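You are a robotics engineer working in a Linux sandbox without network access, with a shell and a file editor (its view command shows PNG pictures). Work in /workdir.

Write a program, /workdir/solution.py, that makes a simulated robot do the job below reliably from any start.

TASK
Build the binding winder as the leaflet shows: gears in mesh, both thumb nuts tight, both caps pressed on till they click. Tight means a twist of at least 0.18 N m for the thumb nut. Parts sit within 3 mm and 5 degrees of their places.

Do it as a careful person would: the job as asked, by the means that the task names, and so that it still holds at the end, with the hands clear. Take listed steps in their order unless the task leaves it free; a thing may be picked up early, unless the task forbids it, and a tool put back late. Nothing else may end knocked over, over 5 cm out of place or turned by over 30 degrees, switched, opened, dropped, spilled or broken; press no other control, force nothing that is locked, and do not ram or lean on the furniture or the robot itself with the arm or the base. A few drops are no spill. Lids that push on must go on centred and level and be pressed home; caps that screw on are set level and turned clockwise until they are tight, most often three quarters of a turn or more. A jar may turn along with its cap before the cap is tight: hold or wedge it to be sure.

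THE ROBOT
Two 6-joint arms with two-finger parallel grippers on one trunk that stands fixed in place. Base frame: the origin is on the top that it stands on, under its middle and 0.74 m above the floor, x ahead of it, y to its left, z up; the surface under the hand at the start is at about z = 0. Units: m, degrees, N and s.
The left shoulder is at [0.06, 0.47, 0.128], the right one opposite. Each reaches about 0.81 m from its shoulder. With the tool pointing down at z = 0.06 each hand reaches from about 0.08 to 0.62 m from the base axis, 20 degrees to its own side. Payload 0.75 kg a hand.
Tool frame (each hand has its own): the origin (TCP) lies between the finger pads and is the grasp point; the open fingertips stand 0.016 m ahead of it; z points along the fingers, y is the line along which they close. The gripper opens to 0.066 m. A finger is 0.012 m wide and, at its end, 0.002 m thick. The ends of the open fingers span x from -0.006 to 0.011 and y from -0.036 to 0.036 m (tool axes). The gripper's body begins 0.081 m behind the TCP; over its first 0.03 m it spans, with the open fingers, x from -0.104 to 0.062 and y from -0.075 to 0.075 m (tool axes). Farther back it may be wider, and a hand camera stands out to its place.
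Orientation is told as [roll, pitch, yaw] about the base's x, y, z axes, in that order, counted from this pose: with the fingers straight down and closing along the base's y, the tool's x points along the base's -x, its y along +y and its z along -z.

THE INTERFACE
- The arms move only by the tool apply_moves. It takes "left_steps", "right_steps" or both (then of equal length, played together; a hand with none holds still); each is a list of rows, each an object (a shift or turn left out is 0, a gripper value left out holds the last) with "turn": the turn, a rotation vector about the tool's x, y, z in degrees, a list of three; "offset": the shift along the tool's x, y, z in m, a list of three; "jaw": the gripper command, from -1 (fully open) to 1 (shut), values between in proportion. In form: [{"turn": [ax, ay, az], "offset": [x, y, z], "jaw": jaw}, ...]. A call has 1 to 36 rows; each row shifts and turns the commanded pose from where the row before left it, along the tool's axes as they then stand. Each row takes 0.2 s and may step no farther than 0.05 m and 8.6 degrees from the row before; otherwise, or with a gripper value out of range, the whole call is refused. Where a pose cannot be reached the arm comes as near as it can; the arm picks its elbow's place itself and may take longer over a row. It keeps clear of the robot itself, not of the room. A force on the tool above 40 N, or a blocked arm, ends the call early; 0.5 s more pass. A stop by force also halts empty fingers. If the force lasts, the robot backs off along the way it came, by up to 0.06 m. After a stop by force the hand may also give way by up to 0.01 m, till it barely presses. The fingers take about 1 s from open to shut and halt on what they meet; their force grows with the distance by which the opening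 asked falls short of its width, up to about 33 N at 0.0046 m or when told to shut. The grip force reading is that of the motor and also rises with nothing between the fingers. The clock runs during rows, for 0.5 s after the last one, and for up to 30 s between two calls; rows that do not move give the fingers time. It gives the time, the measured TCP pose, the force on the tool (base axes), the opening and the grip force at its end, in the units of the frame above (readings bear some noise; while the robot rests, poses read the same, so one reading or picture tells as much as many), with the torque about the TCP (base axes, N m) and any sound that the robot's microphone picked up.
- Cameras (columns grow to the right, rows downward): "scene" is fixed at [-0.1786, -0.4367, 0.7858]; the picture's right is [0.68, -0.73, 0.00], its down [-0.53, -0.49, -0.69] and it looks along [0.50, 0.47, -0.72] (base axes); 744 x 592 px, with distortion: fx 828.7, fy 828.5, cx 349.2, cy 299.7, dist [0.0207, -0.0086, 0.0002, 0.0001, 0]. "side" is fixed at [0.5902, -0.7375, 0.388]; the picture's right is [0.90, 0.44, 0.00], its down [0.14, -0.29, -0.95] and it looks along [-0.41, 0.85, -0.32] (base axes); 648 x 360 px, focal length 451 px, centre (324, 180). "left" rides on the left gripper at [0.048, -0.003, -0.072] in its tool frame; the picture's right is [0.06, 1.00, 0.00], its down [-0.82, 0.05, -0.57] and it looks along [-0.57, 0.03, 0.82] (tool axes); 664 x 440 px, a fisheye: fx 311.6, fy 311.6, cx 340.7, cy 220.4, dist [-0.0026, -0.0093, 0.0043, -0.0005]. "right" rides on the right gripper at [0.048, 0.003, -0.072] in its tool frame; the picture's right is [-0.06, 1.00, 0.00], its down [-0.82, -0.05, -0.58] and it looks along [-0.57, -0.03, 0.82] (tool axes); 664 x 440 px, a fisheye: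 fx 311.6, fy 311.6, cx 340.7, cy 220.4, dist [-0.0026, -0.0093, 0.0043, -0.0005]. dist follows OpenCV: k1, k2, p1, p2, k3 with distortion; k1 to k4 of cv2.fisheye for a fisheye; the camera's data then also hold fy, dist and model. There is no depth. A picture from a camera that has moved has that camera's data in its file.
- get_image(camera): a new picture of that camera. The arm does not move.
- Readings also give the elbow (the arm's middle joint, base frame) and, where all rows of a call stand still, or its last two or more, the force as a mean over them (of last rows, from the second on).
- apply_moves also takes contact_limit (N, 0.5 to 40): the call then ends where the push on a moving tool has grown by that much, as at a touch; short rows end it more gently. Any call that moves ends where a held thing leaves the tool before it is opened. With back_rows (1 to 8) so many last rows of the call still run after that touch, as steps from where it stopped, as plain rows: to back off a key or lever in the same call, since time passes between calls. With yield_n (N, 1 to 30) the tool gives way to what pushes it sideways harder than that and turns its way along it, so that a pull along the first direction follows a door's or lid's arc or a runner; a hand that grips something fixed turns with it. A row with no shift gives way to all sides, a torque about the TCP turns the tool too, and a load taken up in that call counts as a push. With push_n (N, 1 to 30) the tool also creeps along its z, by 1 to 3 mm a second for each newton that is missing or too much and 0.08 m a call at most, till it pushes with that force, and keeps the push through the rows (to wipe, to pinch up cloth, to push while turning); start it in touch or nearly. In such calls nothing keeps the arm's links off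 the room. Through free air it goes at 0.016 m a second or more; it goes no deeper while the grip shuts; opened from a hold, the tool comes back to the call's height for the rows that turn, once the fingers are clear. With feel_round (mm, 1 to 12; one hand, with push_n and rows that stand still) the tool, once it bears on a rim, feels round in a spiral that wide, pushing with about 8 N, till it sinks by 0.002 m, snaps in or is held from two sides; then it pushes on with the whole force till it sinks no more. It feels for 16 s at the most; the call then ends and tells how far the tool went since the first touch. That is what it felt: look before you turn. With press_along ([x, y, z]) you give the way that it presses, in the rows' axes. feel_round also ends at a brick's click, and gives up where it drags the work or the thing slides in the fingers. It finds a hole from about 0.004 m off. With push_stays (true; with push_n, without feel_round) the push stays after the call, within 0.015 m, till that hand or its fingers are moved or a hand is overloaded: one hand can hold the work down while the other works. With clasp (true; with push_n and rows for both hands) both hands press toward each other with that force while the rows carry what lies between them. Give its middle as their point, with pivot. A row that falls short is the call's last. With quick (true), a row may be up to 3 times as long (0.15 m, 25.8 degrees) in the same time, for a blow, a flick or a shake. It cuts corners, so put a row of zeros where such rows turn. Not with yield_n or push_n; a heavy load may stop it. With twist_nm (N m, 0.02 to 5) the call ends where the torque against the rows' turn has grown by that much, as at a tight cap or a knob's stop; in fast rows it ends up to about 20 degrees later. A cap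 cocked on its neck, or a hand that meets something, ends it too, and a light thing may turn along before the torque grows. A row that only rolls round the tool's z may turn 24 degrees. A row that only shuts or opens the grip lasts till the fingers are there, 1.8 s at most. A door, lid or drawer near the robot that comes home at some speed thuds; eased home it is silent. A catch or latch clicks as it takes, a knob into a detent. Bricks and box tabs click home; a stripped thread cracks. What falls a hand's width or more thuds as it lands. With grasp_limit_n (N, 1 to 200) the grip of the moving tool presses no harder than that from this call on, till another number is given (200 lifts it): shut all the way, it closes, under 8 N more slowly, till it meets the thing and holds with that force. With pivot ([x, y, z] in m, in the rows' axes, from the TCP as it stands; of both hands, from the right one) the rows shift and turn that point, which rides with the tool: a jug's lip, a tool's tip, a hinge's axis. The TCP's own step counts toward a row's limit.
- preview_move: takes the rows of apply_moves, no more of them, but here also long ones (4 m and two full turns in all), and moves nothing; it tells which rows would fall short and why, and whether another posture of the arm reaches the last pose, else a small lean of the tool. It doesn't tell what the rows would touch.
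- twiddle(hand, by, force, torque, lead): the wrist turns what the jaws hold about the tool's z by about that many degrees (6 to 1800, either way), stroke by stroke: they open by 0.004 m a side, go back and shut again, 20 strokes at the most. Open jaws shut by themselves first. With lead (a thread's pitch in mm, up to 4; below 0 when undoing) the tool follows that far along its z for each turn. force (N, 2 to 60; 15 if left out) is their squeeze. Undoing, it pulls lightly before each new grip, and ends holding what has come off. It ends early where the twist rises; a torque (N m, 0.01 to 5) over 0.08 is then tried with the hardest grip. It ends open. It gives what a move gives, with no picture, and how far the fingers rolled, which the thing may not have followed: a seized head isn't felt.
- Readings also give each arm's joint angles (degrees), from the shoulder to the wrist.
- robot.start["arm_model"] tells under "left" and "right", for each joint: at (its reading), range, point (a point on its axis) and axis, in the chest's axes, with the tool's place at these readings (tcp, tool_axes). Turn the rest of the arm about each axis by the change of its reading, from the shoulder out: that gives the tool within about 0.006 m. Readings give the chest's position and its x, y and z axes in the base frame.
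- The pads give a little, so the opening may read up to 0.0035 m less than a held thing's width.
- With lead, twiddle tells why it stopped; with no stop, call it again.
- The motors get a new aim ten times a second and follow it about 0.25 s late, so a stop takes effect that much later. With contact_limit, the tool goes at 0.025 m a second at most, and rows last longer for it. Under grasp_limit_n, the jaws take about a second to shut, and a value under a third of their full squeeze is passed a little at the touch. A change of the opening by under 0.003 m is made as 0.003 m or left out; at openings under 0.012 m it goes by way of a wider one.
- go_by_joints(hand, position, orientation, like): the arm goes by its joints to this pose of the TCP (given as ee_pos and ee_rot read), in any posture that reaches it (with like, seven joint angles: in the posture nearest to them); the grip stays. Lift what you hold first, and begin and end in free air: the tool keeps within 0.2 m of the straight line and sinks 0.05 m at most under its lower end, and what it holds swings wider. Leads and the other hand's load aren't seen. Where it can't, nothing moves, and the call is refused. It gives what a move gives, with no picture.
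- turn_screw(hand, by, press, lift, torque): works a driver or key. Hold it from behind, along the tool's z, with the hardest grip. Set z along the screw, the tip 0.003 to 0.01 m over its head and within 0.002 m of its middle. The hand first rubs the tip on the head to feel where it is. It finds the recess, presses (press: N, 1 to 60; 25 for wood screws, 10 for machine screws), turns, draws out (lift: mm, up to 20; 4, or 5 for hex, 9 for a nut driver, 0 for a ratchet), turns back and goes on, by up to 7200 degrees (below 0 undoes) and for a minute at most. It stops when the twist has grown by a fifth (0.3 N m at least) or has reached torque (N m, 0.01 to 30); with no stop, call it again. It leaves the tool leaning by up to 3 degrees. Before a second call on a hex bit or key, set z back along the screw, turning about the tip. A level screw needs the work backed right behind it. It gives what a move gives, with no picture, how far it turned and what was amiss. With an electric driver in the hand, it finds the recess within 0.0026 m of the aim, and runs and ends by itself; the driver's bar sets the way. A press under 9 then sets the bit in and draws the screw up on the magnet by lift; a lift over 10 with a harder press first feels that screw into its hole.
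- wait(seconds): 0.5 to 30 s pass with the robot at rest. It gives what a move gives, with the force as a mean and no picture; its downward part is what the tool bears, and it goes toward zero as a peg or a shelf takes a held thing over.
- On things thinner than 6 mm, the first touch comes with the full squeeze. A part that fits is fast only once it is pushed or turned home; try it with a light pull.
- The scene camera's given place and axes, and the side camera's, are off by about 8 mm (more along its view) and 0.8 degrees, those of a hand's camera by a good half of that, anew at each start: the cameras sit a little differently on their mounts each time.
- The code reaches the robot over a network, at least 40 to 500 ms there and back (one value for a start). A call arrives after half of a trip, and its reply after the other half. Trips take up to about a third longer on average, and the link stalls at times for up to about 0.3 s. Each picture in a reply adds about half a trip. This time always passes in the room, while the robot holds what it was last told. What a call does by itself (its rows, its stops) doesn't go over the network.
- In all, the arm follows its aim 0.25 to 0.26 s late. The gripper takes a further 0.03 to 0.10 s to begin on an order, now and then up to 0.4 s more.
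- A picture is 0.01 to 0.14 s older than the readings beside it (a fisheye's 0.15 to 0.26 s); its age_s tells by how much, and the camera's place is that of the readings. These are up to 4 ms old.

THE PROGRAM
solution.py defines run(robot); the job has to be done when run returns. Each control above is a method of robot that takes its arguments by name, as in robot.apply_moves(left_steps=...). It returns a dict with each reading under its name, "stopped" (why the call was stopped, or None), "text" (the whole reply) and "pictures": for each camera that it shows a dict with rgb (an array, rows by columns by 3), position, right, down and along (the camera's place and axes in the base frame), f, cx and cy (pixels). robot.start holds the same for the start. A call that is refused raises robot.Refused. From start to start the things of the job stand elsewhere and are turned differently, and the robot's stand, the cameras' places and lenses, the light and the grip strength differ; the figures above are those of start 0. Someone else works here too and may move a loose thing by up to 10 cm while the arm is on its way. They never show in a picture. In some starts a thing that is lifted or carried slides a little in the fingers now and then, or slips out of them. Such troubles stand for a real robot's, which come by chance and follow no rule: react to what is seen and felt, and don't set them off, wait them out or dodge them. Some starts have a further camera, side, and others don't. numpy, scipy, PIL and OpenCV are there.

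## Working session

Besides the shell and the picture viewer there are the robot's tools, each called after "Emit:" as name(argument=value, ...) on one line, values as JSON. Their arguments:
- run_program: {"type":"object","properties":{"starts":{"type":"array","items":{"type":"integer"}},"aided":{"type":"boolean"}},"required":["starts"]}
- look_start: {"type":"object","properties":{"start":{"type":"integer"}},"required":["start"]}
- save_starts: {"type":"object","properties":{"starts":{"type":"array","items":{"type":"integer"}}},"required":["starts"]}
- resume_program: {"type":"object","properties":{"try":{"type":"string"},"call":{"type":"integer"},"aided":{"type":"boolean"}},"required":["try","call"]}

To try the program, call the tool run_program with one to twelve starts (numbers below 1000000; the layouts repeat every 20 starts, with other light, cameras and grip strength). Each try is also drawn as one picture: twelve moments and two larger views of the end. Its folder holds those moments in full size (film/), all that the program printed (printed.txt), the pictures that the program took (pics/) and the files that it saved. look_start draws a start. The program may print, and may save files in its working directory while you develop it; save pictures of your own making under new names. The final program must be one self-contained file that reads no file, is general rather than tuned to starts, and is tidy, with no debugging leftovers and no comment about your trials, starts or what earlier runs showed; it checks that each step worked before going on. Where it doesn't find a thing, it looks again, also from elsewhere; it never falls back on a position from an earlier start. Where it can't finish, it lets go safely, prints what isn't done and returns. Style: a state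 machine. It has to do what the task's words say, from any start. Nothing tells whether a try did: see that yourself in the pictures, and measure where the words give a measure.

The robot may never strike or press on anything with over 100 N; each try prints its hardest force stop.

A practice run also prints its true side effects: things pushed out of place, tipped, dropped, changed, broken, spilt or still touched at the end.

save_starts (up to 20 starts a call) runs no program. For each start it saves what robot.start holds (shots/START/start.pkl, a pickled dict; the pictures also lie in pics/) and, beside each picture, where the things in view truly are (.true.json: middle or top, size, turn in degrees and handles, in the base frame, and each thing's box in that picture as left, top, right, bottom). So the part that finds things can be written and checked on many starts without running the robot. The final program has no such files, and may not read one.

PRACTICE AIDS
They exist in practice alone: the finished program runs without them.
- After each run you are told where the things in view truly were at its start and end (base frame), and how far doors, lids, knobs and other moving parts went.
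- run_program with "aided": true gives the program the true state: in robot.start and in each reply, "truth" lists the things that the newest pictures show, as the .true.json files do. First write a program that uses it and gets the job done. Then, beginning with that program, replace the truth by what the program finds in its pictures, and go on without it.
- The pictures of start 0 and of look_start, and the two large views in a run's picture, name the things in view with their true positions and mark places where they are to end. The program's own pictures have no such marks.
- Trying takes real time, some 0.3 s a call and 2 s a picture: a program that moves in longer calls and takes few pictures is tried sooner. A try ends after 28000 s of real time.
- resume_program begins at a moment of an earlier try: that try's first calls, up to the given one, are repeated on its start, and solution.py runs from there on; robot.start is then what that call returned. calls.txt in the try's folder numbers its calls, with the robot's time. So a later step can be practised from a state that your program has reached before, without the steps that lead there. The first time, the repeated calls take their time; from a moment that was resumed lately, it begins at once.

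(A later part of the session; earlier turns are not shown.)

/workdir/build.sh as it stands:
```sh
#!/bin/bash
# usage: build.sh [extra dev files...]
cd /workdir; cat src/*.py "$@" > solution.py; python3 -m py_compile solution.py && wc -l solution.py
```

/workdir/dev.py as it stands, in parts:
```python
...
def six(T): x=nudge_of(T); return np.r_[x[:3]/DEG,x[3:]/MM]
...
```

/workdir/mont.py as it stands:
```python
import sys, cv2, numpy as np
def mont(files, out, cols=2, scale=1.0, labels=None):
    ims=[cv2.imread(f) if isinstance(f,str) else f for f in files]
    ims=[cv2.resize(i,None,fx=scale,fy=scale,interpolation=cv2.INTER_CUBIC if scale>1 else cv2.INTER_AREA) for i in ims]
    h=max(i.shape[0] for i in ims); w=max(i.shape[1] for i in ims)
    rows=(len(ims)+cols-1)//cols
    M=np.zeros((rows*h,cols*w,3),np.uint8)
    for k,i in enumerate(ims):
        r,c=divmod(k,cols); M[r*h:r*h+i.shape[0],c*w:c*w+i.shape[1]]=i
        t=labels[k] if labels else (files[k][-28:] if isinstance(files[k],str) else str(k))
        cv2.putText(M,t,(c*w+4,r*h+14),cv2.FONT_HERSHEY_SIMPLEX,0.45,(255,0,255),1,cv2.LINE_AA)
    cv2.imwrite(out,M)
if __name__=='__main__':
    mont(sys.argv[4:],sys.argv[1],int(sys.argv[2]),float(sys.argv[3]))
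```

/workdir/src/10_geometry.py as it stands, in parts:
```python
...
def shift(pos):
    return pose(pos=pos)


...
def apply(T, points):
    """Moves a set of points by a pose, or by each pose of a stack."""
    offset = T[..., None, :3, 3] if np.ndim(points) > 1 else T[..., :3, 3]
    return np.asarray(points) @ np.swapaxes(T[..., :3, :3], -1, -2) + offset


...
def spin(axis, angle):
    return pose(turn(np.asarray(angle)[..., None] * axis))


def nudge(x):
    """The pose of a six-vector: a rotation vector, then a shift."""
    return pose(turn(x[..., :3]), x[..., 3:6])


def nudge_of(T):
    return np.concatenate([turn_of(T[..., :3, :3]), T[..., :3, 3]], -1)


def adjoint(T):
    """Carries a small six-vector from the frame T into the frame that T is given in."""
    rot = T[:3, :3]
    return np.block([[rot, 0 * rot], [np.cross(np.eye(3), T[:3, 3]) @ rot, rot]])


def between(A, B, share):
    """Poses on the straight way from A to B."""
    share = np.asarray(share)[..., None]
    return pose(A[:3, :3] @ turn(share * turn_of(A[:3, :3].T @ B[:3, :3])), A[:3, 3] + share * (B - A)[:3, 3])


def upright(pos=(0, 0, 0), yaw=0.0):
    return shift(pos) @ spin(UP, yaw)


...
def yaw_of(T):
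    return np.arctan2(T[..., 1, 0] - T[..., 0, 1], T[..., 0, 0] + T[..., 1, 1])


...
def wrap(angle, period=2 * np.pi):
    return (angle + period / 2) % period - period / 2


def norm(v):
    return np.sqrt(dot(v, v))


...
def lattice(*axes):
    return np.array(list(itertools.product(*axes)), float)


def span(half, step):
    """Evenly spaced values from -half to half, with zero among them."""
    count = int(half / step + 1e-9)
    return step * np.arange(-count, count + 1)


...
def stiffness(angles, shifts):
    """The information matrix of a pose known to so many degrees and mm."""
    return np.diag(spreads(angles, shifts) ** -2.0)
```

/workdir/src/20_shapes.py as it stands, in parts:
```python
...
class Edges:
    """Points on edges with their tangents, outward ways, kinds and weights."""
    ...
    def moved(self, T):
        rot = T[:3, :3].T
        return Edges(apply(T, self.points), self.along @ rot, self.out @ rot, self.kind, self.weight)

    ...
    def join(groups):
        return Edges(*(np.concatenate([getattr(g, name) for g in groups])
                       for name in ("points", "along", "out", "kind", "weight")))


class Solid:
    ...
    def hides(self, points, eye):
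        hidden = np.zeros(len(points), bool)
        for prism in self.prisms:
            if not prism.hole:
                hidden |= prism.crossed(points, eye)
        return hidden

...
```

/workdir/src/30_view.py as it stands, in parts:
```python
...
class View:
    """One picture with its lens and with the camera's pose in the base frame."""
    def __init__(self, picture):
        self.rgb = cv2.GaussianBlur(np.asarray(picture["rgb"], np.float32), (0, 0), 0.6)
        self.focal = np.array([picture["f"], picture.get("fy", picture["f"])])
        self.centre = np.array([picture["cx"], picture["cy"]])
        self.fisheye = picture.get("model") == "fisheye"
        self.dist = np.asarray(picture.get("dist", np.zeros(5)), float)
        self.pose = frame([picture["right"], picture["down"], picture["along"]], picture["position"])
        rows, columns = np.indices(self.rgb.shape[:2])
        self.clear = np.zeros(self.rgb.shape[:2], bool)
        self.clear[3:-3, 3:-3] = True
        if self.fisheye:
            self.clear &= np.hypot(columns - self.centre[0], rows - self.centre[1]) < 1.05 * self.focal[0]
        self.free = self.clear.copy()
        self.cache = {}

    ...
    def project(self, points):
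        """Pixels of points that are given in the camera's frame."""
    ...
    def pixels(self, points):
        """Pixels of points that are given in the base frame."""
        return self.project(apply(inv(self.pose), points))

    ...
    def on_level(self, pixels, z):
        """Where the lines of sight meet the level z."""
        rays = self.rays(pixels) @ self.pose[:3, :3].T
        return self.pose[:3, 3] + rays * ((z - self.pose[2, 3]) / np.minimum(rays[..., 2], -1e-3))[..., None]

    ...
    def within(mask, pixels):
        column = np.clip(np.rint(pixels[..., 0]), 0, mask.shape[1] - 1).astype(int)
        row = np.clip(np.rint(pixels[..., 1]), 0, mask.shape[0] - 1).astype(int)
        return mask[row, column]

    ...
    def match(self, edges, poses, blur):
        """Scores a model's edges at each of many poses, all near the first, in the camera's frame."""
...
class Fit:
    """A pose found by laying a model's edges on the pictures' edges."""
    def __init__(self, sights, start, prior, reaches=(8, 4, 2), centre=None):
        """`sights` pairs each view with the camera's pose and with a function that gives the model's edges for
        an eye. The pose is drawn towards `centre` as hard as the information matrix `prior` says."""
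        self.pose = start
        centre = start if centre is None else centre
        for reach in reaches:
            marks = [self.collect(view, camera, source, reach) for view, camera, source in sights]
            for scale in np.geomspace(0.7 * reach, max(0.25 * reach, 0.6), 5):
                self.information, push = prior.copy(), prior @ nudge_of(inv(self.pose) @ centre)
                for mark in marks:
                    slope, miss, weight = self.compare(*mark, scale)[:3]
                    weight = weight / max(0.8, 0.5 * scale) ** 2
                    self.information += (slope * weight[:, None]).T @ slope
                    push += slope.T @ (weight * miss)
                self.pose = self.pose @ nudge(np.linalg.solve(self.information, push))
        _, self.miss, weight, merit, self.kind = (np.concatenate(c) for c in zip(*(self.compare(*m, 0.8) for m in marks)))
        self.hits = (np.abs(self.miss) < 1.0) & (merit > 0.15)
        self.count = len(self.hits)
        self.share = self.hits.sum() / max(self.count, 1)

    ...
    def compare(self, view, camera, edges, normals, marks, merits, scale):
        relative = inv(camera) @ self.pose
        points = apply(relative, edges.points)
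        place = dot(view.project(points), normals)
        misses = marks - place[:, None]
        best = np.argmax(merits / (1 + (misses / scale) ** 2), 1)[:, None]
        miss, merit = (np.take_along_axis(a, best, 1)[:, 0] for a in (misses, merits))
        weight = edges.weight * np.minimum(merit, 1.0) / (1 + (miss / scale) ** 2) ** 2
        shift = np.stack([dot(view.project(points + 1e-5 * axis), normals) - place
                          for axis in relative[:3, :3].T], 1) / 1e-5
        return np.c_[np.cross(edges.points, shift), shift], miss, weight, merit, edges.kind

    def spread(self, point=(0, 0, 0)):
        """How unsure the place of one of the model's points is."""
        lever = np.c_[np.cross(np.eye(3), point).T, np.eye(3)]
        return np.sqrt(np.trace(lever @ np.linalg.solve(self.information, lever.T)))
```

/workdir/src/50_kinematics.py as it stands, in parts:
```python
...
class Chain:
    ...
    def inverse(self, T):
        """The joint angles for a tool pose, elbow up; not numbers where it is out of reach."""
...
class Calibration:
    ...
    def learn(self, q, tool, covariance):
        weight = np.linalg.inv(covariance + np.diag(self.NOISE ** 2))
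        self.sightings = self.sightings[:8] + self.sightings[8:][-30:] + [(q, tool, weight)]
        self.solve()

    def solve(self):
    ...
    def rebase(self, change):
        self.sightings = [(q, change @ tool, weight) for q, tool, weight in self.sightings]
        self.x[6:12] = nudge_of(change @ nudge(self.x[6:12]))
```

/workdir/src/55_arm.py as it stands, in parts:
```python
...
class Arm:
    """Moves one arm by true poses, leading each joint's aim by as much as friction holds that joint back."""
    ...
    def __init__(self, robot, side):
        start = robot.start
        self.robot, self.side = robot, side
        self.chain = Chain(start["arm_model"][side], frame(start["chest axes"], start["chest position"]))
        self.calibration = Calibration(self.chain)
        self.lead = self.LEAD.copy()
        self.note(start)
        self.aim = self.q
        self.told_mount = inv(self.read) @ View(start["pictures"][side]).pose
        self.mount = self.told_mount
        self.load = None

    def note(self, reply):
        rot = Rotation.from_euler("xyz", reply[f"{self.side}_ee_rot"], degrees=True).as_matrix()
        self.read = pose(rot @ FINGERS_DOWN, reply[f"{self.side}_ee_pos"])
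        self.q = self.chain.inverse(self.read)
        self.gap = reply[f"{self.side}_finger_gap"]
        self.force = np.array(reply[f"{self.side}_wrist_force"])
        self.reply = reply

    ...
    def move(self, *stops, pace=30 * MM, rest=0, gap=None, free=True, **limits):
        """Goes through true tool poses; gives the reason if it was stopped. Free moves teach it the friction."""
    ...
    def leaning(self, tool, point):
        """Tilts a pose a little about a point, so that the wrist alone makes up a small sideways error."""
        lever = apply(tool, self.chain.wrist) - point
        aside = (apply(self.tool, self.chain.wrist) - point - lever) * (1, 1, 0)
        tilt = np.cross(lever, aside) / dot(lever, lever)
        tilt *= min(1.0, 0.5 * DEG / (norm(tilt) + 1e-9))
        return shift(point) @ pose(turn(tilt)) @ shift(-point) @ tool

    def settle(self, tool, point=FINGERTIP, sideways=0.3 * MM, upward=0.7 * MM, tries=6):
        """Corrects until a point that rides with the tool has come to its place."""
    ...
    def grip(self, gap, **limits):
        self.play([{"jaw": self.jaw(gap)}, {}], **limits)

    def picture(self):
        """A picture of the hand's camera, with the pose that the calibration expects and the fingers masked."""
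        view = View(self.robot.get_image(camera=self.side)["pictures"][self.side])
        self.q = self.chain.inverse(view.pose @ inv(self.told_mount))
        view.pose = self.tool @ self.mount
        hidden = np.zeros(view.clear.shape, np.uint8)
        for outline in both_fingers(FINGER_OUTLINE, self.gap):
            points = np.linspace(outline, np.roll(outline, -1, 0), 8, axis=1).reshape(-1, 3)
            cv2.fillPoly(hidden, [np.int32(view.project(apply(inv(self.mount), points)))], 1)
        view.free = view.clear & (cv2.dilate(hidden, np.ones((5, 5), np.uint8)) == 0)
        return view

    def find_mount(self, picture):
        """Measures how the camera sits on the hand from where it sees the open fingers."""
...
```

```bash
cd /workdir; python3 - <<'E'
s=open('src/55_arm.py').read()
s=s.replace('''        self.told_mount = inv(self.read) @ View(start["pictures"][side]).pose
        self.mount = self.told_mount
''','''        self.mount = self.told_mount = inv(self.read) @ View(start["pictures"][side]).pose
        self.pictures = 1
''').replace('''        self.q = self.chain.inverse(view.pose @ inv(self.told_mount))
''','''        self.pictures += 1
        drift = nudge_of(inv(self.told_mount) @ inv(self.read) @ view.pose)
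        if norm(drift[3:]) < 1.2 * MM:
            self.told_mount = self.told_mount @ nudge(drift / self.pictures)
        self.q = self.chain.inverse(view.pose @ inv(self.told_mount))
''')
open('src/55_arm.py','w').write(s)
E
cat > src/60_scene.py <<'E'

# ---------------------------------------------------------------- what stands where

class Thing:
    def __init__(self, name, solid):
        self.name, self.solid = name, solid
        self.resting = self.holder = self.in_hand = None

    @property
    def pose(self):
        return self.holder.tool @ self.in_hand if self.holder else self.resting

    def edges(self, eye):
        T = self.pose
        return self.solid.edges(apply(inv(T), eye)).moved(T)


def blobs(mask, least):
    """The outlines of a mask's patches, the largest first."""
    outlines = cv2.findContours(np.uint8(mask), cv2.RETR_EXTERNAL, cv2.CHAIN_APPROX_NONE)[0]
    return [outline[:, 0] for outline in sorted(outlines, key=cv2.contourArea, reverse=True)
            if cv2.contourArea(outline) >= least]


class Scene:
    def __init__(self, parts=()):
        self.board, self.base = Thing("board", BOARD), Thing("base", BASE)
        self.things = [self.base, *parts]
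        self.random = np.random.default_rng(0)

    def known(self, *but):
        return [thing for thing in self.things if thing.pose is not None and thing not in but]

    def unhidden(self, points, eye, *but):
        seen = np.ones(len(points), bool)
        for thing in self.known(*but):
            back = inv(thing.pose)
            seen &= ~thing.solid.hides(apply(back, points), apply(back, eye))
        return seen

    def outlines(self, eye):
        edges = Edges.join([thing.edges(eye) for thing in (self.base, self.board) if thing.pose is not None])
        return edges[self.unhidden(edges.points, eye)]

    def landmarks(self, eye):
        if self.board.pose is None:
            return self.outlines(eye)
        grid = GRID.moved(self.board.pose)
        grid = grid[norm(grid.points - eye) < 2 * eye[2] + 0.03]
        return Edges.join([self.outlines(eye), grid[self.unhidden(grid.points, eye)]])

    def spot_base(self, view):
        """The base's pose as this view alone would have it, found by its colour and size."""
        red, green, blue = np.moveaxis(view.rgb, 2, 0)
        for outline in blobs(view.free & (green > 1.2 * red + 4) & (green > 0.9 * blue), 2000)[:3]:
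            middle, sides, angle = cv2.minAreaRect(np.float32(view.on_level(outline, 25 * MM)[:, :2]))
            if not (0.22 < max(sides) < 0.36 and 0.07 < min(sides) < 0.14):
                continue
            guess = upright((*middle, BOARD.height), wrap(angle * DEG + np.pi / 2 * (sides[0] > sides[1]), np.pi))
            fit = Fit([(view, view.pose, BASE.edges)], guess, stiffness(5, 30), (20, 10, 5, 2))
            if fit.share > 0.55 and fit.count > 120:
                return fit.pose
        return None

    def spot_board(self, views):
        """Finds the board under the base by its rims, then exactly by its grid."""
        around = self.base.pose @ shift(-UP * BOARD.height)
        guesses = around @ shift(lattice(span(110, 4), span(230, 4), (0,)) * MM)
        scores = 0.0
        for view in views:
            rims = BOARD.edges(apply(inv(around), view.pose[:3, 3]))[::2]
            order = np.argsort(norm(guesses[:, :3, 3] - around[:3, 3]))
            guesses = guesses[order]
            scores = scores + view.match(rims, inv(view.pose) @ guesses, 2.5)
        level = stiffness((0.01, 0.01, 3), (10, 10, 0.01))
        fit = Fit([(view, view.pose, BOARD.edges) for view in views], guesses[np.argmax(scores)], level, (12, 6, 3))
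        if fit.share > 0.4:
            self.board.resting = fit.pose
        return self.board.pose is not None

    def orient(self, arm, view):
        """Corrects the view's pose by the landmarks, and lets the arm learn from it."""
        carry = adjoint(arm.tool)
        doubt = carry @ arm.calibration.doubt(arm.q) @ carry.T
        for guess, reaches, covariance in self.guesses(view, doubt):
            prior = np.linalg.inv(covariance)
            sights = [(view, np.eye(4), self.outlines)]
            start = Fit(sights, guess, prior, reaches).pose if reaches else guess
            sights = [(view, np.eye(4), self.landmarks)]
            fit = Fit(sights, start, prior, (4, 2), centre=guess)
            if self.convincing(fit):
                view.pose, view.oriented = inv(fit.pose), True
                tool = view.pose @ inv(arm.mount)
                carry = adjoint(inv(tool))
                seen = fit.information - prior + stiffness(10, 100)
                arm.calibration.learn(arm.q, tool, 2 * carry @ np.linalg.inv(seen) @ carry.T)
                arm.calibration.pin(arm.q, tool)
                return True
        return False

    def guesses(self, view, doubt):
        """Poses of the world in the camera's frame to start from, how far to search, and how unsure they are."""
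        expected = inv(view.pose)
        draws = nudge(self.random.multivariate_normal(np.zeros(6), doubt, 400))
        ahead = view.on_level(view.centre, BOARD.height)
        blur = np.std(view.project(apply(expected @ draws, ahead)), 0).max()
        if blur < 3:
            yield expected, (), doubt
        if blur < 12 and self.base.pose is not None:
            yield expected, (12, 6), doubt
        spotted = self.spot_base(view)
        if spotted is not None:
            if self.base.pose is None:
                self.base.resting = upright((*spotted[:2, 3], BOARD.height), yaw_of(spotted))
            flip = spin(UP, np.pi * (spotted[:3, 0] @ self.base.pose[:3, 0] < 0))
            yield expected @ spotted @ flip @ inv(self.base.pose), (8, 4), np.linalg.inv(stiffness(3, 20))
        if self.base.pose is not None:
            edges = self.outlines(view.pose[:3, 3])
            edges = edges[view.within(view.free, view.pixels(edges.points))]
            if len(edges) > 20:
                draws = np.concatenate([np.eye(4)[None], draws])
                for index in np.argsort(-view.match(edges, expected @ draws, 4))[:3]:
                    yield expected @ draws[index], (16, 8, 4), 2 * doubt

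    @staticmethod
    def convincing(fit):
        lines = fit.kind == Edges.LINE
        steps, grid = fit.hits[~lines], fit.hits[lines]
        return fit.hits.sum() > 50 and (steps.sum() > 0.5 * len(steps) - 3) and (grid.sum() > 0.2 * len(grid) - 3)

E
sed -i 's/        self.cache = {}/        self.oriented = False\n        self.cache = {}/' src/30_view.py
cat > t.py <<'E'
from dev import *
D=pickle.load(open('runs/004_start0/log.pkl','rb'));L=D['log'];C=pickle.load(open('cams4b.pkl','rb'))
class R:
    def get_image(s,camera):return {'pictures':{camera:s.pic}}
r=R();r.start=pickle.load(open(f'shots/0/start.pkl','rb'))
A={s:Arm(r,s) for s in('left','right')};S=Scene()
for s in A:A[s].find_mount(r.start['pictures'][s])
V=[]
FIT=[];_i=Fit.__init__
def ii(s,*a,**k):_i(s,*a,**k);FIT.append(s)
Fit.__init__=ii
for i in [0,28]+[i for i in range(50) if i not in(0,28)]:
    l=L[i];a=A[l['side']];a.note(l['read']);r.pic=l['pic'];t=time.time();v=a.picture();p=v.pose;FIT.clear();ok=S.orient(a,v);V.append(v);f=FIT[-1]
    if i==0:W=upright([.305,.05,.012])@inv(S.base.pose)
    print(i,ok,len(FIT),'pred',six(inv(p)@v.pose),'vs ref',six(inv(C[i])@W@v.pose),'step %.2f/%d grid %.2f/%d'%(f.hits[f.kind==0].mean(),(f.kind==0).sum(),f.hits[f.kind==1].sum()/((f.kind==1).sum()+.1),(f.kind==1).sum()),'%.2fs'%(time.time()-t))
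    if i==28:t=time.time();print(S.spot_board(V),six(W@S.board.pose),time.time()-t)
E
python3 t.py 2>&1 | cut -c1-170
```

```text
0 True 3 pred [ 1.36 -0.54 -0.37  3.19  6.15  2.67] vs ref [ 0.15 -0.12  0.04  0.44 -0.13  1.43] step 0.94/304 grid 0.00/0 0.08s
28 True 3 pred [-1.16  1.85 -2.32  1.7  -0.01  3.55] vs ref [ 0.32  0.33  0.23 -1.61 -0.09  2.84] step 0.95/308 grid 0.00/0 0.07s
True [ -0.     0.    -0.59 348.22  52.49  -0.  ] 0.2251431941986084
1 True 1 pred [ 0.02  0.23  0.33 -1.35 -0.14  0.01] vs ref [ 0.27  0.2   0.2  -0.88  0.55  0.41] step 0.93/315 grid 0.25/959 0.05s
2 False 12 pred [0. 0. 0. 0. 0. 0.] vs ref [ 0.23  0.2   0.2  -0.87  0.52  0.31] step 0.97/280 grid 0.12/698 0.30s
3 True 2 pred [-0.23 -0.26 -0.1   0.62  1.02  1.07] vs ref [ 0.03 -0.18  0.03  0.32 -0.15  0.32] step 0.92/236 grid 0.22/614 0.06s
4 False 12 pred [0. 0. 0. 0. 0. 0.] vs ref [-0.04 -0.1   0.1  -0.47 -0.04  0.52] step 0.94/252 grid 0.13/642 0.30s
5 False 10 pred [0. 0. 0. 0. 0. 0.] vs ref [-0.05 -0.09  0.09 -0.13 -0.15  0.48] step 0.85/211 grid 0.18/762 0.24s
6 True 2 pred [-0.1   0.29  0.01 -0.32 -0.53  0.04] vs ref [-0.22  0.16  0.1  -0.4  -0.9   0.59] step 0.92/260 grid 0.22/597 0.06s
7 True 6 pred [ 0.26 -0.15 -0.16  0.46  0.98 -0.64] vs ref [ 0.42 -0.32 -0.29  0.76  1.02 -0.09] step 0.84/258 grid 0.20/596 0.15s
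8 False 10 pred [-0.  0. -0.  0.  0.  0.] vs ref [ 0.3  -0.48 -0.42  0.65  0.49 -0.14] step 0.84/400 grid 0.15/480 0.28s
9 True 3 pred [ 0.99 -0.16  0.62  1.08  2.51  0.19] vs ref [ 1.02 -0.1   0.47  0.49  2.54 -0.25] step 0.73/226 grid 0.36/748 0.08s
10 True 1 pred [-0.25  0.2  -0.24 -1.06 -0.02 -1.16] vs ref [ 0.9   0.08  0.27  0.17  2.67 -0.99] step 0.79/203 grid 0.33/402 0.04s
11 True 1 pred [-0.66 -0.45  0.29  1.62 -2.21 -0.34] vs ref [ 0.72 -0.22  0.51  1.81  0.97  0.09] step 0.86/21 grid 0.63/562 0.04s
12 True 1 pred [-0.3  -0.06 -0.03  0.83 -1.74 -1.32] vs ref [ 0.23 -0.33  0.49  2.37 -1.15 -1.  ] step 0.84/37 grid 0.74/534 0.04s
13 True 1 pred [-0.32  0.36  0.32 -1.08 -0.04  1.34] vs ref [ 0.1  -0.49  0.41  1.79 -0.97 -0.82] step 0.79/57 grid 0.70/290 0.04s
14 True 1 pred [ 0.4  -0.12 -0.13  1.69  2.08  1.57] vs ref [-0.06 -0.3   0.5   2.51  0.69  0.52] step 0.75/51 grid 0.76/429 0.04s
15 True 1 pred [ 0.16  0.07  0.08 -0.43  0.87  0.11] vs ref [-0.01 -0.19  0.55  1.75  1.9   0.54] step 0.87/52 grid 0.71/566 0.04s
16 True 1 pred [-0.03 -0.25 -0.25  1.88 -0.46  0.16] vs ref [ 0.06 -0.48  0.31  3.13  0.82  0.8 ] step 0.91/56 grid 0.64/294 0.04s
17 True 1 pred [-0.13  0.2   0.17 -1.09 -0.32 -0.32] vs ref [ 0.07 -0.34  0.47  2.78  0.45  0.21] step 0.55/62 grid 0.77/388 0.04s
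18 True 1 pred [-0.1   0.11  0.04 -0.5  -0.85 -0.2 ] vs ref [ 2.21 -1.8   0.03 19.37 10.14 -5.9 ] step 0.67/86 grid 0.59/464 0.05s
19 True 1 pred [-0.03 -0.16 -0.05 -1.08  0.6  -0.24] vs ref [ 0.1  -0.28  0.5   1.48  0.51  0.38] step 0.86/22 grid 0.69/261 0.04s
20 True 1 pred [-0.1  -0.12 -0.13  0.51 -0.36 -0.01] vs ref [-0.26 -1.73  1.04 12.21  8.72 21.4 ] step 0.67/18 grid 0.54/197 0.04s
21 True 1 pred [ 0.21  0.53 -0.1  -2.01  0.36 -0.08] vs ref [ 0.06  0.03  0.17 -0.29  0.31 -0.17] step 0.91/244 grid 0.21/686 0.05s
22 False 12 pred [0. 0. 0. 0. 0. 0.] vs ref [ 0.16  0.02  0.15 -0.91 -0.29 -0.41] step 0.87/220 grid 0.18/492 0.29s
23 False 9 pred [ 0. -0. -0.  0.  0.  0.] vs ref [ 0.18 -0.17  0.01 -0.85 -0.22 -1.06] step 0.76/223 grid 0.11/304 0.22s
24 True 1 pred [ 0.23  0.01  0.41 -0.57  0.03 -0.28] vs ref [ 0.23 -0.16  0.41 -1.88 -0.68 -1.29] step 0.83/151 grid 0.28/323 0.05s
25 True 1 pred [-0.11  0.1  -0.13  0.66 -0.72 -1.69] vs ref [ 0.26 -0.02  0.32 -0.49 -1.34 -3.16] step 0.77/222 grid 0.38/392 0.05s
26 True 1 pred [ 0.12 -0.36  0.1   1.5   1.11  0.25] vs ref [ 0.37 -0.34  0.43  1.83  0.98 -2.14] step 0.77/249 grid 0.40/982 0.06s
27 True 1 pred [-0.25  0.04 -0.19 -0.22 -0.23  1.13] vs ref [ 0.14 -0.15  0.36  2.03  1.57  0.49] step 0.69/274 grid 0.51/990 0.06s
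29 False 11 pred [0. 0. 0. 0. 0. 0.] vs ref [ 0.44  0.15  0.21 -2.52 -3.33 -0.61] step 0.96/272 grid 0.11/621 0.27s
30 False 9 pred [0. 0. 0. 0. 0. 0.] vs ref [ 0.43  0.26 -0.02 -2.2  -5.39 -2.1 ] step 0.94/285 grid 0.15/612 0.25s
31 False 9 pred [0. 0. 0. 0. 0. 0.] vs ref [ 0.32  0.09  0.4  -1.9   0.61  2.04] step 0.88/210 grid 0.19/587 0.23s
32 False 9 pred [0. 0. 0. 0. 0. 0.] vs ref [-0.27  0.34  0.63 -2.93 -1.46  1.01] step 0.91/355 grid 0.11/515 0.26s
33 True 2 pred [ 0.25 -0.09 -0.23  0.7  -2.82 -2.62] vs ref [0.62 0.02 0.35 2.14 1.38 1.33] step 0.73/56 grid 0.26/347 0.04s
34 True 2 pred [-0.08 -0.72 -0.16  5.51 -2.28 -2.54] vs ref [ 0.05 -0.31  0.49  5.1  -0.35 -0.41] step 0.49/41 grid 0.72/492 0.05s
35 True 2 pred [ 0.25 -0.55  0.33 -4.95 -3.29  0.95] vs ref [ 1.22 -0.78  0.77  2.27  0.42  0.4 ] step 0.69/16 grid 0.34/261 0.05s
36 True 1 pred [-0.67  0.56 -0.56  0.02 -1.48 -1.8 ] vs ref [ 0.15 -0.48  0.39  3.6  -1.4  -2.49] step 1.00/20 grid 0.87/241 0.04s
37 True 2 pred [-0.19 -0.02  0.15  0.86 -2.45 -2.7 ] vs ref [ 0.02 -0.17  0.51  2.78 -4.68 -2.89] step 0.52/29 grid 0.84/266 0.04s
38 True 1 pred [ 0.4  -0.27 -0.09 -1.04  1.35  0.45] vs ref [ 0.01 -0.51  0.5   7.34 -0.39 -0.27] step 0.66/92 grid 0.87/392 0.04s
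39 True 1 pred [-0.27  0.03 -0.03  0.47 -0.34 -0.28] vs ref [ 0.06 -0.52  0.25  3.6  -2.47 -5.03] step 0.70/30 grid 0.78/218 0.04s
40 True 1 pred [ 0.14  0.08 -0.01 -0.3  -1.31 -1.23] vs ref [ 0.17  0.07  0.59 -1.87 -5.68 -0.44] step 0.92/24 grid 0.89/264 0.04s
41 True 1 pred [ 0.06  0.13  0.09 -0.39 -0.64  0.43] vs ref [-0.01 -0.31  0.45  4.4  -3.53 -2.36] step 0.88/97 grid 0.65/697 0.05s
42 True 1 pred [ 0.11 -0.02  0.01  0.19 -0.23 -0.29] vs ref [-0.3  -0.02  0.57  3.9  -5.21 -0.19] step 0.78/41 grid 0.74/365 0.05s
43 True 1 pred [-0.09  0.2  -0.02 -0.45  0.06  0.08] vs ref [-0.02 -0.33  0.56  5.9   2.01  1.17] step 0.56/338 grid 0.69/529 0.04s
44 True 1 pred [-0.16 -0.    0.24 -0.08 -0.64 -0.04] vs ref [-0.01 -0.31  0.49  2.01 -2.93 -4.6 ] step 0.70/116 grid 0.69/366 0.04s
45 True 1 pred [-0.02  0.01 -0.11  0.31  0.04  0.15] vs ref [ 0.04 -0.3   0.53  3.85 -3.27 -2.48] step 0.56/195 grid 0.80/660 0.04s
46 True 1 pred [ 0.02 -0.01  0.04 -0.22  0.01 -0.16] vs ref [ 0.05 -0.28  0.57  3.74 -3.17 -2.54] step 0.55/196 grid 0.81/594 0.04s
47 True 1 pred [-0.02  0.16  0.16 -0.74 -0.05  0.03] vs ref [ 0.05 -0.16  0.69  3.16 -3.18 -2.59] step 0.51/210 grid 0.79/537 0.05s
48 True 1 pred [-0.01 -0.03  0.01  0.12 -0.07 -0.1 ] vs ref [-0.02 -0.07  0.76  2.73 -3.51 -2.44] step 0.51/218 grid 0.75/495 0.05s
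49 True 1 pred [ 0.06 -0.18  0.    0.47  0.31 -0.12] vs ref [-0.14 -0.07  0.85  2.6  -4.04 -2.36] step 0.53/213 grid 0.72/466 0.05s
```

```bash
cd /workdir; python3 - <<'E'
s=open('src/30_view.py').read()
s=s.replace('''        _, self.miss, weight, merit, self.kind = (np.concatenate(c) for c in zip(*(self.compare(*m, 0.8) for m in marks)))
''','''        _, self.miss, _, merit = map(np.concatenate, zip(*(self.compare(*mark, 0.8) for mark in marks)))
        self.edges = Edges.join([mark[2] for mark in marks])
''').replace("miss, weight, merit, edges.kind","miss, weight, merit")
open('src/30_view.py','w').write(s)
s=open('src/60_scene.py').read()
i=s.index('    def outlines(self, eye):')
s=s[:i]+'''    def outlines(self, eye):
        edges = Edges.join([self.base.edges(eye), self.board.edges(eye)])
        return edges[self.unhidden(edges.points, eye)]

    def board_marks(self, eye):
        grid = GRID.moved(self.board.pose)
        edges = Edges.join([self.board.edges(eye), grid[norm(grid.points - eye) < 1.5 * eye[2] + 0.06]])
        return edges[self.unhidden(edges.points, eye)]

    def landmarks(self, eye):
        base = self.base.edges(eye)
        return Edges.join([self.board_marks(eye), base[self.unhidden(base.points, eye)]])

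    def in_sight(self, thing):
        """A source of the thing's edges, in its own frame, that nothing else hides."""
        T = thing.pose

        def source(eye):
            edges = thing.solid.edges(eye)
            return edges[self.unhidden(apply(T, edges.points), apply(T, eye), thing)]
        return source

    def spot_base(self, view):
        """The base's pose as this view alone would have it, found by its colour and size."""
        red, green, blue = np.moveaxis(view.rgb, 2, 0)
        for outline in blobs(view.free & (green > 1.2 * red + 4) & (green > 0.9 * blue), 2000)[:3]:
            middle, sides, angle = cv2.minAreaRect(np.float32(view.on_level(outline, 25 * MM)[:, :2]))
            if not (0.22 < max(sides) < 0.36 and 0.07 < min(sides) < 0.14):
                continue
            yaw = angle * DEG + np.pi / 2 * (sides[0] > sides[1])
            fits = [Fit([(view, view.pose, BASE.edges)], upright((*middle, BOARD.height), yaw + flip),
                        stiffness(5, 30), (20, 10, 5, 2)) for flip in (0, np.pi)]
            fit = max(fits, key=lambda fit: fit.share)
            if fit.share > 0.55 and fit.count > 120:
                return fit.pose
        return None

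    def spot_board(self, view):
        """Takes the world's frame from a first view of the base and of the board under it."""
        spotted = self.spot_base(view)
        if spotted is None:
            return False
        self.base.resting = upright((*spotted[:2, 3], BOARD.height), yaw_of(spotted))
        view.pose = self.base.pose @ inv(spotted) @ view.pose
        around = upright((*spotted[:2, 3], 0), wrap(yaw_of(spotted), np.pi))
        offsets = lattice(span(110, 4), span(230, 4), (0,)) * MM
        guesses = around @ shift(offsets[np.argsort(norm(offsets))])
        rims = BOARD.edges(apply(inv(around), view.pose[:3, 3]))
        for index in np.argsort(-view.match(rims, inv(view.pose) @ guesses, 2.5))[:12:2]:
            self.board.resting = guesses[index]
            fit = Fit([(view, view.pose, self.board.edges)], np.eye(4), stiffness((1, 1, 3), 10), (12, 6, 3))
            fit = Fit([(view, view.pose, self.board_marks)], fit.pose, stiffness(1, 10), (3, 2))
            if self.convincing(fit):
                found = fit.pose @ self.board.pose
                self.board.resting = upright((*found[:2, 3], 0), yaw_of(found))
                return True
        self.base.resting = self.board.resting = None
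        return False

    def orient(self, arm, view):
        """Corrects the view's pose by the board, and lets the arm learn from it."""
        if self.board.pose is None and not self.spot_board(view):
            return False
        carry = adjoint(arm.tool)
        doubt = carry @ arm.calibration.doubt(arm.q) @ carry.T
        for guess, reaches, covariance in self.guesses(view, doubt):
            prior = np.linalg.inv(covariance)
            start = Fit([(view, np.eye(4), self.outlines)], guess, prior, reaches).pose if reaches else guess
            fit = Fit([(view, np.eye(4), self.board_marks)], start, prior, (4, 2), centre=guess)
            if self.convincing(fit):
                view.pose, view.oriented = inv(fit.pose), True
                tool = view.pose @ inv(arm.mount)
                carry = adjoint(inv(tool))
                seen = fit.information - prior + stiffness(10, 100)
                arm.calibration.learn(arm.q, tool, 2 * carry @ np.linalg.inv(seen) @ carry.T)
                arm.calibration.pin(arm.q, tool)
                return True
        return False

    def guesses(self, view, doubt):
        """Poses of the world in the camera's frame to start from, how far to search, and how unsure they are."""
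        expected = inv(view.pose)
        draws = expected @ nudge(self.random.multivariate_normal(np.zeros(6), doubt, 400))
        blur = np.std(view.project(apply(draws, view.on_level(view.centre, BOARD.height))), 0).max()
        if blur < 3:
            yield expected, (), doubt
        if blur < 12:
            yield expected, (12, 6), doubt
        spotted = self.spot_base(view)
        if spotted is not None:
            flip = spin(UP, np.pi * (spotted[:3, 0] @ self.base.pose[:3, 0] < 0))
            yield expected @ spotted @ flip @ inv(self.base.pose), (8, 4), np.linalg.inv(stiffness(3, 20))
        edges = self.outlines(view.pose[:3, 3])
        edges = edges[view.within(view.free, view.pixels(edges.points))]
        if len(edges) > 20:
            draws[0] = expected
            for index in np.argsort(-view.match(edges, draws, 4))[:3]:
                yield draws[index], (16, 8, 4), 2 * doubt

    def convincing(self, fit):
        """Whether the grid's lines were found in both directions."""
        lines = fit.edges.kind == Edges.LINE
        lengthwise = np.abs(fit.edges.along @ self.board.pose[:3, 1]) > 0.7
        return all(fit.hits[chosen].sum() > 0.25 * chosen.sum() + 8 for chosen in (lines & lengthwise, lines & ~lengthwise))

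    def track_base(self, view):
        """Keeps the base's place up to date."""
        fit = Fit([(view, view.pose, self.in_sight(self.base))], self.base.pose, stiffness((0.01, 0.01, 1), (3, 3, 0.01)),
                  (6, 3, 2))
        if fit.share > 0.6 and max(fit.spread((0, y * MM, 0)) for y in STUDS) < 0.25 * MM:
            self.base.resting = between(self.base.pose, fit.pose, 0.5)
        return fit

'''
open('src/60_scene.py','w').write(s)
E
cat > t.py <<'E'
from dev import *
D=pickle.load(open('runs/004_start0/log.pkl','rb'));L=D['log'];C=pickle.load(open('cams4b.pkl','rb'))
class R:
    def get_image(s,camera):return {'pictures':{camera:s.pic}}
r=R();r.start=pickle.load(open(f'shots/0/start.pkl','rb'))
A={s:Arm(r,s) for s in('left','right')};S=Scene()
for s in A:A[s].find_mount(r.start['pictures'][s])
V=[]
FIT=[];_i=Fit.__init__
def ii(s,*a,**k):_i(s,*a,**k);FIT.append(s)
Fit.__init__=ii
for i in [0,28]+[i for i in range(50) if i not in(0,28)]:
    l=L[i];a=A[l['side']];a.note(l['read']);r.pic=l['pic'];t=time.time();v=a.picture();p=v.pose;FIT.clear();ok=S.orient(a,v);V.append(v);f=FIT[-1];k=f.edges.kind;n=len(FIT)
    if i==0:W=upright([.35,.05,0])@inv(S.board.pose)
    b=S.track_base(v)
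    print(i,int(ok),n,'pred',six(inv(p)@v.pose),'step %.2f/%d grid %.2f/%d'%(f.hits[k==0].mean(),(k==0).sum(),f.hits[k==1].sum()/((k==1).sum()+.1),(k==1).sum()),'base %.2f'%b.share,six(W@b.pose)[2:5],'%.2f'%(b.spread((0,.125,0))*1000))
E
python3 t.py 2>&1 | cut -c1-170
```

```text
0 1 8 pred [ 1.17 -0.45 -0.31  2.61  5.78  1.51] step 0.97/80 grid 0.62/1349 base 0.94 [  0.01 305.17  50.12] 0.15
28 1 4 pred [-1.53  1.47 -2.51  3.25 -0.58  0.81] step 0.98/57 grid 0.64/1055 base 0.95 [  0.03 305.22  50.24] 0.16
1 1 1 pred [-0.05 -0.05  0.04  0.1  -0.45  0.61] step 0.90/39 grid 0.66/841 base 0.98 [  0.02 305.18  50.14] 0.12
2 1 1 pred [ 0.03 -0.01  0.   -0.02 -0.11  0.04] step 1.00/26 grid 0.61/615 base 0.98 [  0.01 305.22  50.14] 0.11
3 1 2 pred [ 0.01  0.1   0.07 -0.45  1.22  1.29] step 0.94/33 grid 0.68/580 base 0.95 [ -0.   305.29  50.21] 0.11
4 1 1 pred [ 0.05 -0.06 -0.08  0.59  0.11 -0.02] step 0.97/30 grid 0.61/603 base 0.96 [  0.06 305.31  50.02] 0.13
5 1 1 pred [ 0.01 -0.04  0.01  0.02 -0.07  0.05] step 0.49/65 grid 0.68/576 base 0.92 [ -0.04 305.11  49.99] 0.17
6 1 2 pred [ 0.03  0.03 -0.   -0.05 -0.1  -0.23] step 0.83/66 grid 0.57/454 base 0.96 [  0.05 305.18  49.98] 0.13
7 1 1 pred [-0.03  0.02  0.02 -0.15 -0.04  0.29] step 0.75/65 grid 0.53/449 base 0.98 [ -0.08 305.2   50.01] 0.14
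8 1 1 pred [-0.   -0.02  0.    0.29  0.23  0.04] step 0.72/92 grid 0.69/385 base 0.95 [ -0.06 304.99  50.34] 0.10
9 1 1 pred [ 0.2  -0.04  0.03  0.06  0.32 -0.06] step 0.11/47 grid 0.69/727 base 0.93 [  0.01 305.09  50.13] 0.15
10 1 1 pred [-0.19  0.1   0.04 -0.29 -0.13  0.44] step 0.41/34 grid 0.86/261 base 0.98 [ -0.02 305.45  50.01] 0.16
11 1 1 pred [-0.28 -0.08 -0.07  0.1  -0.66 -0.3 ] step 1.00/21 grid 0.62/525 base 0.00 [ -0.02 305.27  50.08] 4.77
12 1 1 pred [-0.01  0.01 -0.01  0.43  0.01  0.02] step 1.00/14 grid 0.73/497 base 1.00 [ -0.   303.78  50.08] 3.01
13 1 1 pred [-0.04  0.18  0.1  -0.83 -0.15  0.26] step 0.94/32 grid 0.71/286 base 1.00 [ -0.1  305.23  50.08] 3.01
14 1 1 pred [ 0.33 -0.06 -0.03  0.43  0.86 -0.47] step 0.96/28 grid 0.75/413 base 1.00 [  0.02 305.68  50.69] 0.25
15 1 1 pred [ 0.01 -0.05 -0.    0.28 -0.1   0.12] step 0.97/38 grid 0.72/563 base 0.93 [ -0.06 305.07  51.  ] 0.39
16 1 1 pred [-0.04  0.04  0.04 -0.16  0.34 -0.44] step 0.97/29 grid 0.65/268 base 0.96 [  0.1  305.32  50.73] 0.27
17 1 1 pred [ 0.01  0.04 -0.02 -0.49 -0.3   0.37] step 0.86/22 grid 0.77/380 base 0.95 [  0.07 305.68  50.71] 0.16
18 1 1 pred [ 0.02 -0.07 -0.06  0.27  0.12  0.29] step 0.80/46 grid 0.64/411 base 0.95 [ -0.03 305.35  50.66] 0.16
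19 1 1 pred [-0.03  0.03  0.05 -0.1  -0.28 -0.15] step 0.86/22 grid 0.70/261 base 0.00 [ -0.02 305.27  50.08] 4.77
20 1 1 pred [-0.17 -0.04  0.04  0.02 -0.37 -0.17] step 0.72/18 grid 0.55/190 base 0.00 [ -0.02 305.27  50.08] 4.77
21 1 1 pred [ 0.18  0.02 -0.01 -0.23  0.71 -0.24] step 0.95/38 grid 0.70/651 base 0.99 [  0.01 305.26  50.13] 0.11
22 1 1 pred [ 0.19 -0.05 -0.04  0.42  0.59  0.1 ] step 0.86/88 grid 0.66/234 base 0.99 [ -0.04 304.65  49.91] 0.29
23 1 1 pred [-0.19 -0.01  0.01 -0.15 -0.67  0.04] step 0.66/56 grid 0.59/207 base 0.89 [ -0.12 305.38  49.98] 0.23
24 1 1 pred [ 0.01 -0.02  0.01  0.22  0.08  0.04] step 0.79/71 grid 0.65/208 base 0.94 [ -0.11 305.48  50.05] 0.27
25 1 1 pred [-0.01 -0.02 -0.04 -0.01  0.05  0.06] step 0.85/71 grid 0.70/244 base 0.95 [ -0.06 305.42  50.01] 0.24
26 1 1 pred [ 0.01  0.03  0.04 -0.24 -0.08 -0.2 ] step 0.79/96 grid 0.61/863 base 0.95 [ -0.08 305.02  49.99] 0.16
27 1 1 pred [-0.02  0.01 -0.01  0.38  0.29 -0.69] step 0.98/42 grid 0.55/798 base 0.91 [  0.06 305.4   50.56] 0.21
29 1 2 pred [-0.07  0.14  0.05  0.45  3.19  3.15] step 0.93/30 grid 0.62/552 base 0.94 [  0.09 305.36  50.06] 0.13
30 1 1 pred [0.02 0.02 0.02 0.91 0.57 0.13] step 0.88/26 grid 0.60/532 base 0.95 [  0.02 305.32  50.11] 0.12
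31 1 1 pred [ 0.05 -0.04 -0.02 -0.54 -0.01  0.23] step 0.97/35 grid 0.71/577 base 0.80 [ -0.05 305.58  50.5 ] 0.20
32 1 2 pred [-0.16  0.06  0.    0.49 -1.11 -0.46] step 0.75/57 grid 0.74/423 base 0.93 [  0.05 305.08  49.74] 0.15
33 1 1 pred [-0.06  0.03  0.04 -0.7  -0.17  0.08] step 0.85/26 grid 0.81/361 base 0.94 [ -0.05 305.46  50.6 ] 0.86
34 1 1 pred [ 0.06 -0.02 -0.04  0.25  0.17 -0.02] step 0.55/33 grid 0.79/445 base 1.00 [ -0.06 305.06  50.38] 3.54
35 1 1 pred [-0.17  0.03  0.04 -0.35 -0.34 -0.3 ] step 0.88/16 grid 0.73/271 base 0.00 [  0.02 305.26  50.01] 4.77
36 1 1 pred [-0.06 -0.02 -0.08  0.05 -0.21  0.12] step 1.00/20 grid 0.86/233 base 0.00 [  0.02 305.26  50.01] 4.77
37 1 1 pred [ 0.04 -0.09  0.03  0.35  0.03 -0.03] step 0.55/29 grid 0.85/258 base 0.00 [  0.02 305.26  50.01] 4.77
38 1 1 pred [ 0.17  0.03  0.01 -0.36  0.59  0.18] step 0.86/63 grid 0.92/316 base 0.96 [ -0.03 305.68  50.63] 1.92
39 1 1 pred [-0.11 -0.1  -0.04  0.18 -0.15 -0.19] step 0.70/30 grid 0.84/178 base 0.00 [  0.02 305.26  50.01] 4.77
40 1 1 pred [ 0.12 -0.05 -0.05 -0.1   0.26 -0.36] step 0.92/24 grid 0.91/264 base 0.00 [  0.02 305.26  50.01] 4.77
41 1 1 pred [-0.01  0.05  0.05 -0.41 -0.34  0.42] step 0.86/80 grid 0.68/521 base 0.94 [  0.52 304.34  50.  ] 3.20
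42 1 1 pred [ 0.12  0.04  0.01  0.14 -0.15 -0.22] step 0.78/41 grid 0.74/366 base 0.00 [  0.02 305.26  50.01] 4.77
43 1 1 pred [-0.09  0.19 -0.09 -0.3  -0.19  0.26] step 0.76/89 grid 0.74/446 base 0.80 [  0.14 304.78  50.68] 0.34
44 1 1 pred [-0.15 -0.2   0.07  0.22 -0.28  0.05] step 0.82/56 grid 0.72/312 base 0.96 [  0.31 304.95  50.46] 1.50
45 1 1 pred [ 0.02  0.13 -0.01 -0.11 -0.    0.22] step 0.70/44 grid 0.80/650 base 0.92 [  0.   305.05  50.16] 0.34
46 1 1 pred [-0.01 -0.    0.02 -0.24 -0.12 -0.09] step 0.69/36 grid 0.82/584 base 0.95 [  0.02 304.98  50.2 ] 0.32
47 1 1 pred [-0.01  0.05  0.04 -0.17 -0.06  0.12] step 0.60/30 grid 0.83/521 base 0.95 [  0.02 305.07  50.25] 0.31
48 1 1 pred [-0.02 -0.    0.01  0.04 -0.08 -0.15] step 0.48/25 grid 0.80/476 base 0.95 [ -0.01 305.11  50.28] 0.29
49 1 1 pred [ 0.04 -0.03 -0.   -0.    0.14  0.05] step 0.30/20 grid 0.78/448 base 0.95 [ -0.02 305.18  50.24] 0.28
```

```bash
cd /workdir; mkdir -p dv; cat > dv/rec.py <<'E'

# ======== dev harness
import pickle, time, traceback
np.set_printoptions(precision=2, suppress=True, linewidth=200)
def six(T): x=nudge_of(T); return np.r_[x[:3]/DEG,x[3:]/MM]
def pack(r):
    r=dict(r)
    if r.get('pictures'): r['pictures']={c:dict(p,rgb=cv2.imencode('.png',p['rgb'])[1].tobytes()) for c,p in r['pictures'].items()}
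    return r
class Rec:
    def __init__(s,robot):
        s._r=robot;s.start=robot.start;s.Refused=robot.Refused;s.log=[('start',{},pack(robot.start))];s.truth={};s.notes=[];s.t={}
        s.see(robot.start)
    def see(s,r):
        for t in r.get('truth') or []: s.truth[(t['name'],round(t['centre'][1],1) if t['name']=='thumb nut' and 0 else 0)]=t
        if r.get('truth'): s.last_truth=r['truth']
    def __getattr__(s,name):
        f=getattr(s._r,name)
        def g(**kw):
            t=time.time();r=f(**kw);a=s.t.setdefault(name,[0,0.]);a[0]+=1;a[1]+=time.time()-t
            s.log.append((name,kw,pack(r)));s.see(r);return r
        return g
    def save(s):
        pickle.dump(dict(log=s.log,notes=s.notes),open('log.pkl','wb'))
        print('calls',{k:(a,round(b)) for k,(a,b) in s.t.items()},'cpu %.0f'%time.process_time())
E
cat > dv/x1.py <<'E'
def down(x,y,z,yaw=0,pitch=0): return upright((x,y,z),yaw*DEG)@spin(Y,pitch*DEG)@pose(FINGERS_DOWN)
def run(robot):
    R=Rec(robot)
    try: exp(R)
    except Exception: print(traceback.format_exc())
    R.save()
def exp(R):
    A={s:Arm(R,s) for s in('left','right')};L,Rr=A['left'],A['right']
    gear=Thing('large gear',LARGE_GEAR);S=Scene([gear])
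    for s in A:A[s].find_mount(R.start['pictures'][s])
    def look(a):
        v=a.picture();p=v.pose;ok=S.orient(a,v)
        if ok:S.track_base(v)
        print('look',len(R.log)-1,a.side,ok,six(inv(p)@v.pose));return v
    Rr.move(down(.3,-.3,.2,20))
    for p in((.28,.08,.19,0),(.22,.3,.15,-40),(.38,.3,.15,25)):L.move(down(*p),rest=2);look(L)
    for p in((.28,-.05,.19,0),(.38,-.22,.15,-25),(.22,-.2,.15,40)):Rr.move(down(*p),rest=2);look(Rr)
    st=np.mean([a.calibration.x[6:12] for a in A.values()],0);ch=inv(upright((st[3],st[4],0),st[2]));print('stand',st*1000)
    for a in A.values():a.calibration.rebase(ch);a.calibration.solve()
    for t in(S.board,S.base):t.resting=ch@t.resting
    print('board',six(S.board.pose),'base',six(S.base.pose))
    rng=np.random.default_rng(1)
    for k in range(10):
        P=np.array([.305,rng.uniform(0,.18),.11]);yaw=rng.uniform(-70,10)
        L.move(down(*(P+[0,0,.04]),yaw),down(*(P+[0,0,.004]),yaw),rest=1);e0=(apply(L.tool,FINGERTIP)-apply(down(*(P+[0,0,.004]),yaw),FINGERTIP))*1000
        T=down(*P,yaw);n=len(R.log);L.settle(T);n=len(R.log)-n;e1=(apply(L.tool,FINGERTIP)-apply(T,FINGERTIP))*1000
        st=None;E=[]
        for dz in((3,6) if k%2 else (2,4,6)):
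            T2=shift(-UP*dz*MM)@T;st=L.move(L.leaning(T2,apply(T2,FINGERTIP)),pace=2*MM,rest=1,contact_limit=5);E.append((apply(L.tool,FINGERTIP)-apply(T2,FINGERTIP))*1000)
        print(k,'arr',e0,'n',n,e1,'desc',*E,st)
    print('lead',L.lead/DEG)
    L.move(down(.3,.3,.18,0))
    t=R.truth[('large gear',0)];gear.resting=upright((*t['centre'][:2],.012),t['yaw']*DEG)
    a=Rr;a.move(down(*t['centre'][:2],.095,30),rest=2);v=look(a)
    f=Fit([(v,v.pose,S.in_sight(gear))],gear.pose,stiffness((.2,.2,5),(4,4,.3)),(10,5,2));gear.resting=f.pose;print('gear',f.share,six(f.pose))
    P=gear.pose[:3,3];G=down(P[0],P[1],P[2]+.0135+.0155,30)@shift([-.003,0,0])
    a.move(shift(UP*.01)@G,gap=.045);a.settle(G);a.grip(0);print('gap',a.gap,a.reply['right_gripper_force'],a.force)
    gear.in_hand=inv(a.tool)@gear.pose;gear.holder=a
    def inhand():
        v=look(a);f=Fit([(v,a.mount,gear.solid.edges)],gear.in_hand,stiffness(3,3),(10,5,2));print('inhand %.2f'%f.share,six(inv(gear.in_hand)@f.pose),'world',six(a.tool@f.pose));gear.in_hand=f.pose;return v
    inhand();print(a.move(shift(UP*.06)@a.tool,rest=2));inhand()
    goal=S.base.pose@upright((0,-.0515,.018),np.pi/2*round((yaw_of(gear.pose)-yaw_of(S.base.pose)+20*DEG)/(np.pi/2)))
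    at=lambda h:shift(UP*h*MM)@goal@inv(gear.in_hand)
    print(a.move(at(45),at(28),rest=2));inhand()
    goal=S.base.pose@upright((0,-.0515,.018),np.pi/2*round((yaw_of(gear.pose)-yaw_of(S.base.pose))/(np.pi/2)))
    a.settle(at(24),gear.in_hand[:3,3]);inhand();print('rel',six(inv(goal)@gear.pose))
    for h in(21,18,10,3,-1.5):
        st=a.move(at(h),pace=3*MM,rest=1,free=False,contact_limit=6);print(h,st,six(inv(goal)@gear.pose),a.force)
    inhand();a.grip(.04);gear.resting=gear.pose;gear.holder=None;a.move(shift(UP*.06)@a.tool,rest=2);v=look(a)
    f=Fit([(v,v.pose,S.in_sight(gear))],gear.pose,stiffness(2,3),(10,5,2));print('end',f.share,six(inv(goal)@f.pose))
    # is the base loose? push it sideways at a corner
    a.grip(0);B=S.base.pose;p=apply(B,[-.055,-.125,.012+.0155]);a.move(down(p[0],p[1],.1,90),down(*p,90))
    for lim in(4,10,20):
        st=a.move(down(p[0]+.02,p[1],p[2],90),pace=3*MM,free=False,contact_limit=lim);print(lim,st,a.tool[:3,3]*1000,a.force)
    a.move(down(p[0]-.005,p[1],p[2],90),down(p[0],p[1],.12,90));a.move(down(.29,-.05,.12,0),rest=2,gap=.066);look(a);print('base',six(S.base.pose))
    print(R.preview_move(right_steps=[{'offset':[0,0,.01]}])['text'])
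    r=R.go_by_joints(hand='right',position=[.3,-.1,.15],orientation=[0,0,0]);print(r['text'][:500])
E
./build.sh dv/rec.py dv/x1.py
```

```text
1075 solution.py
```

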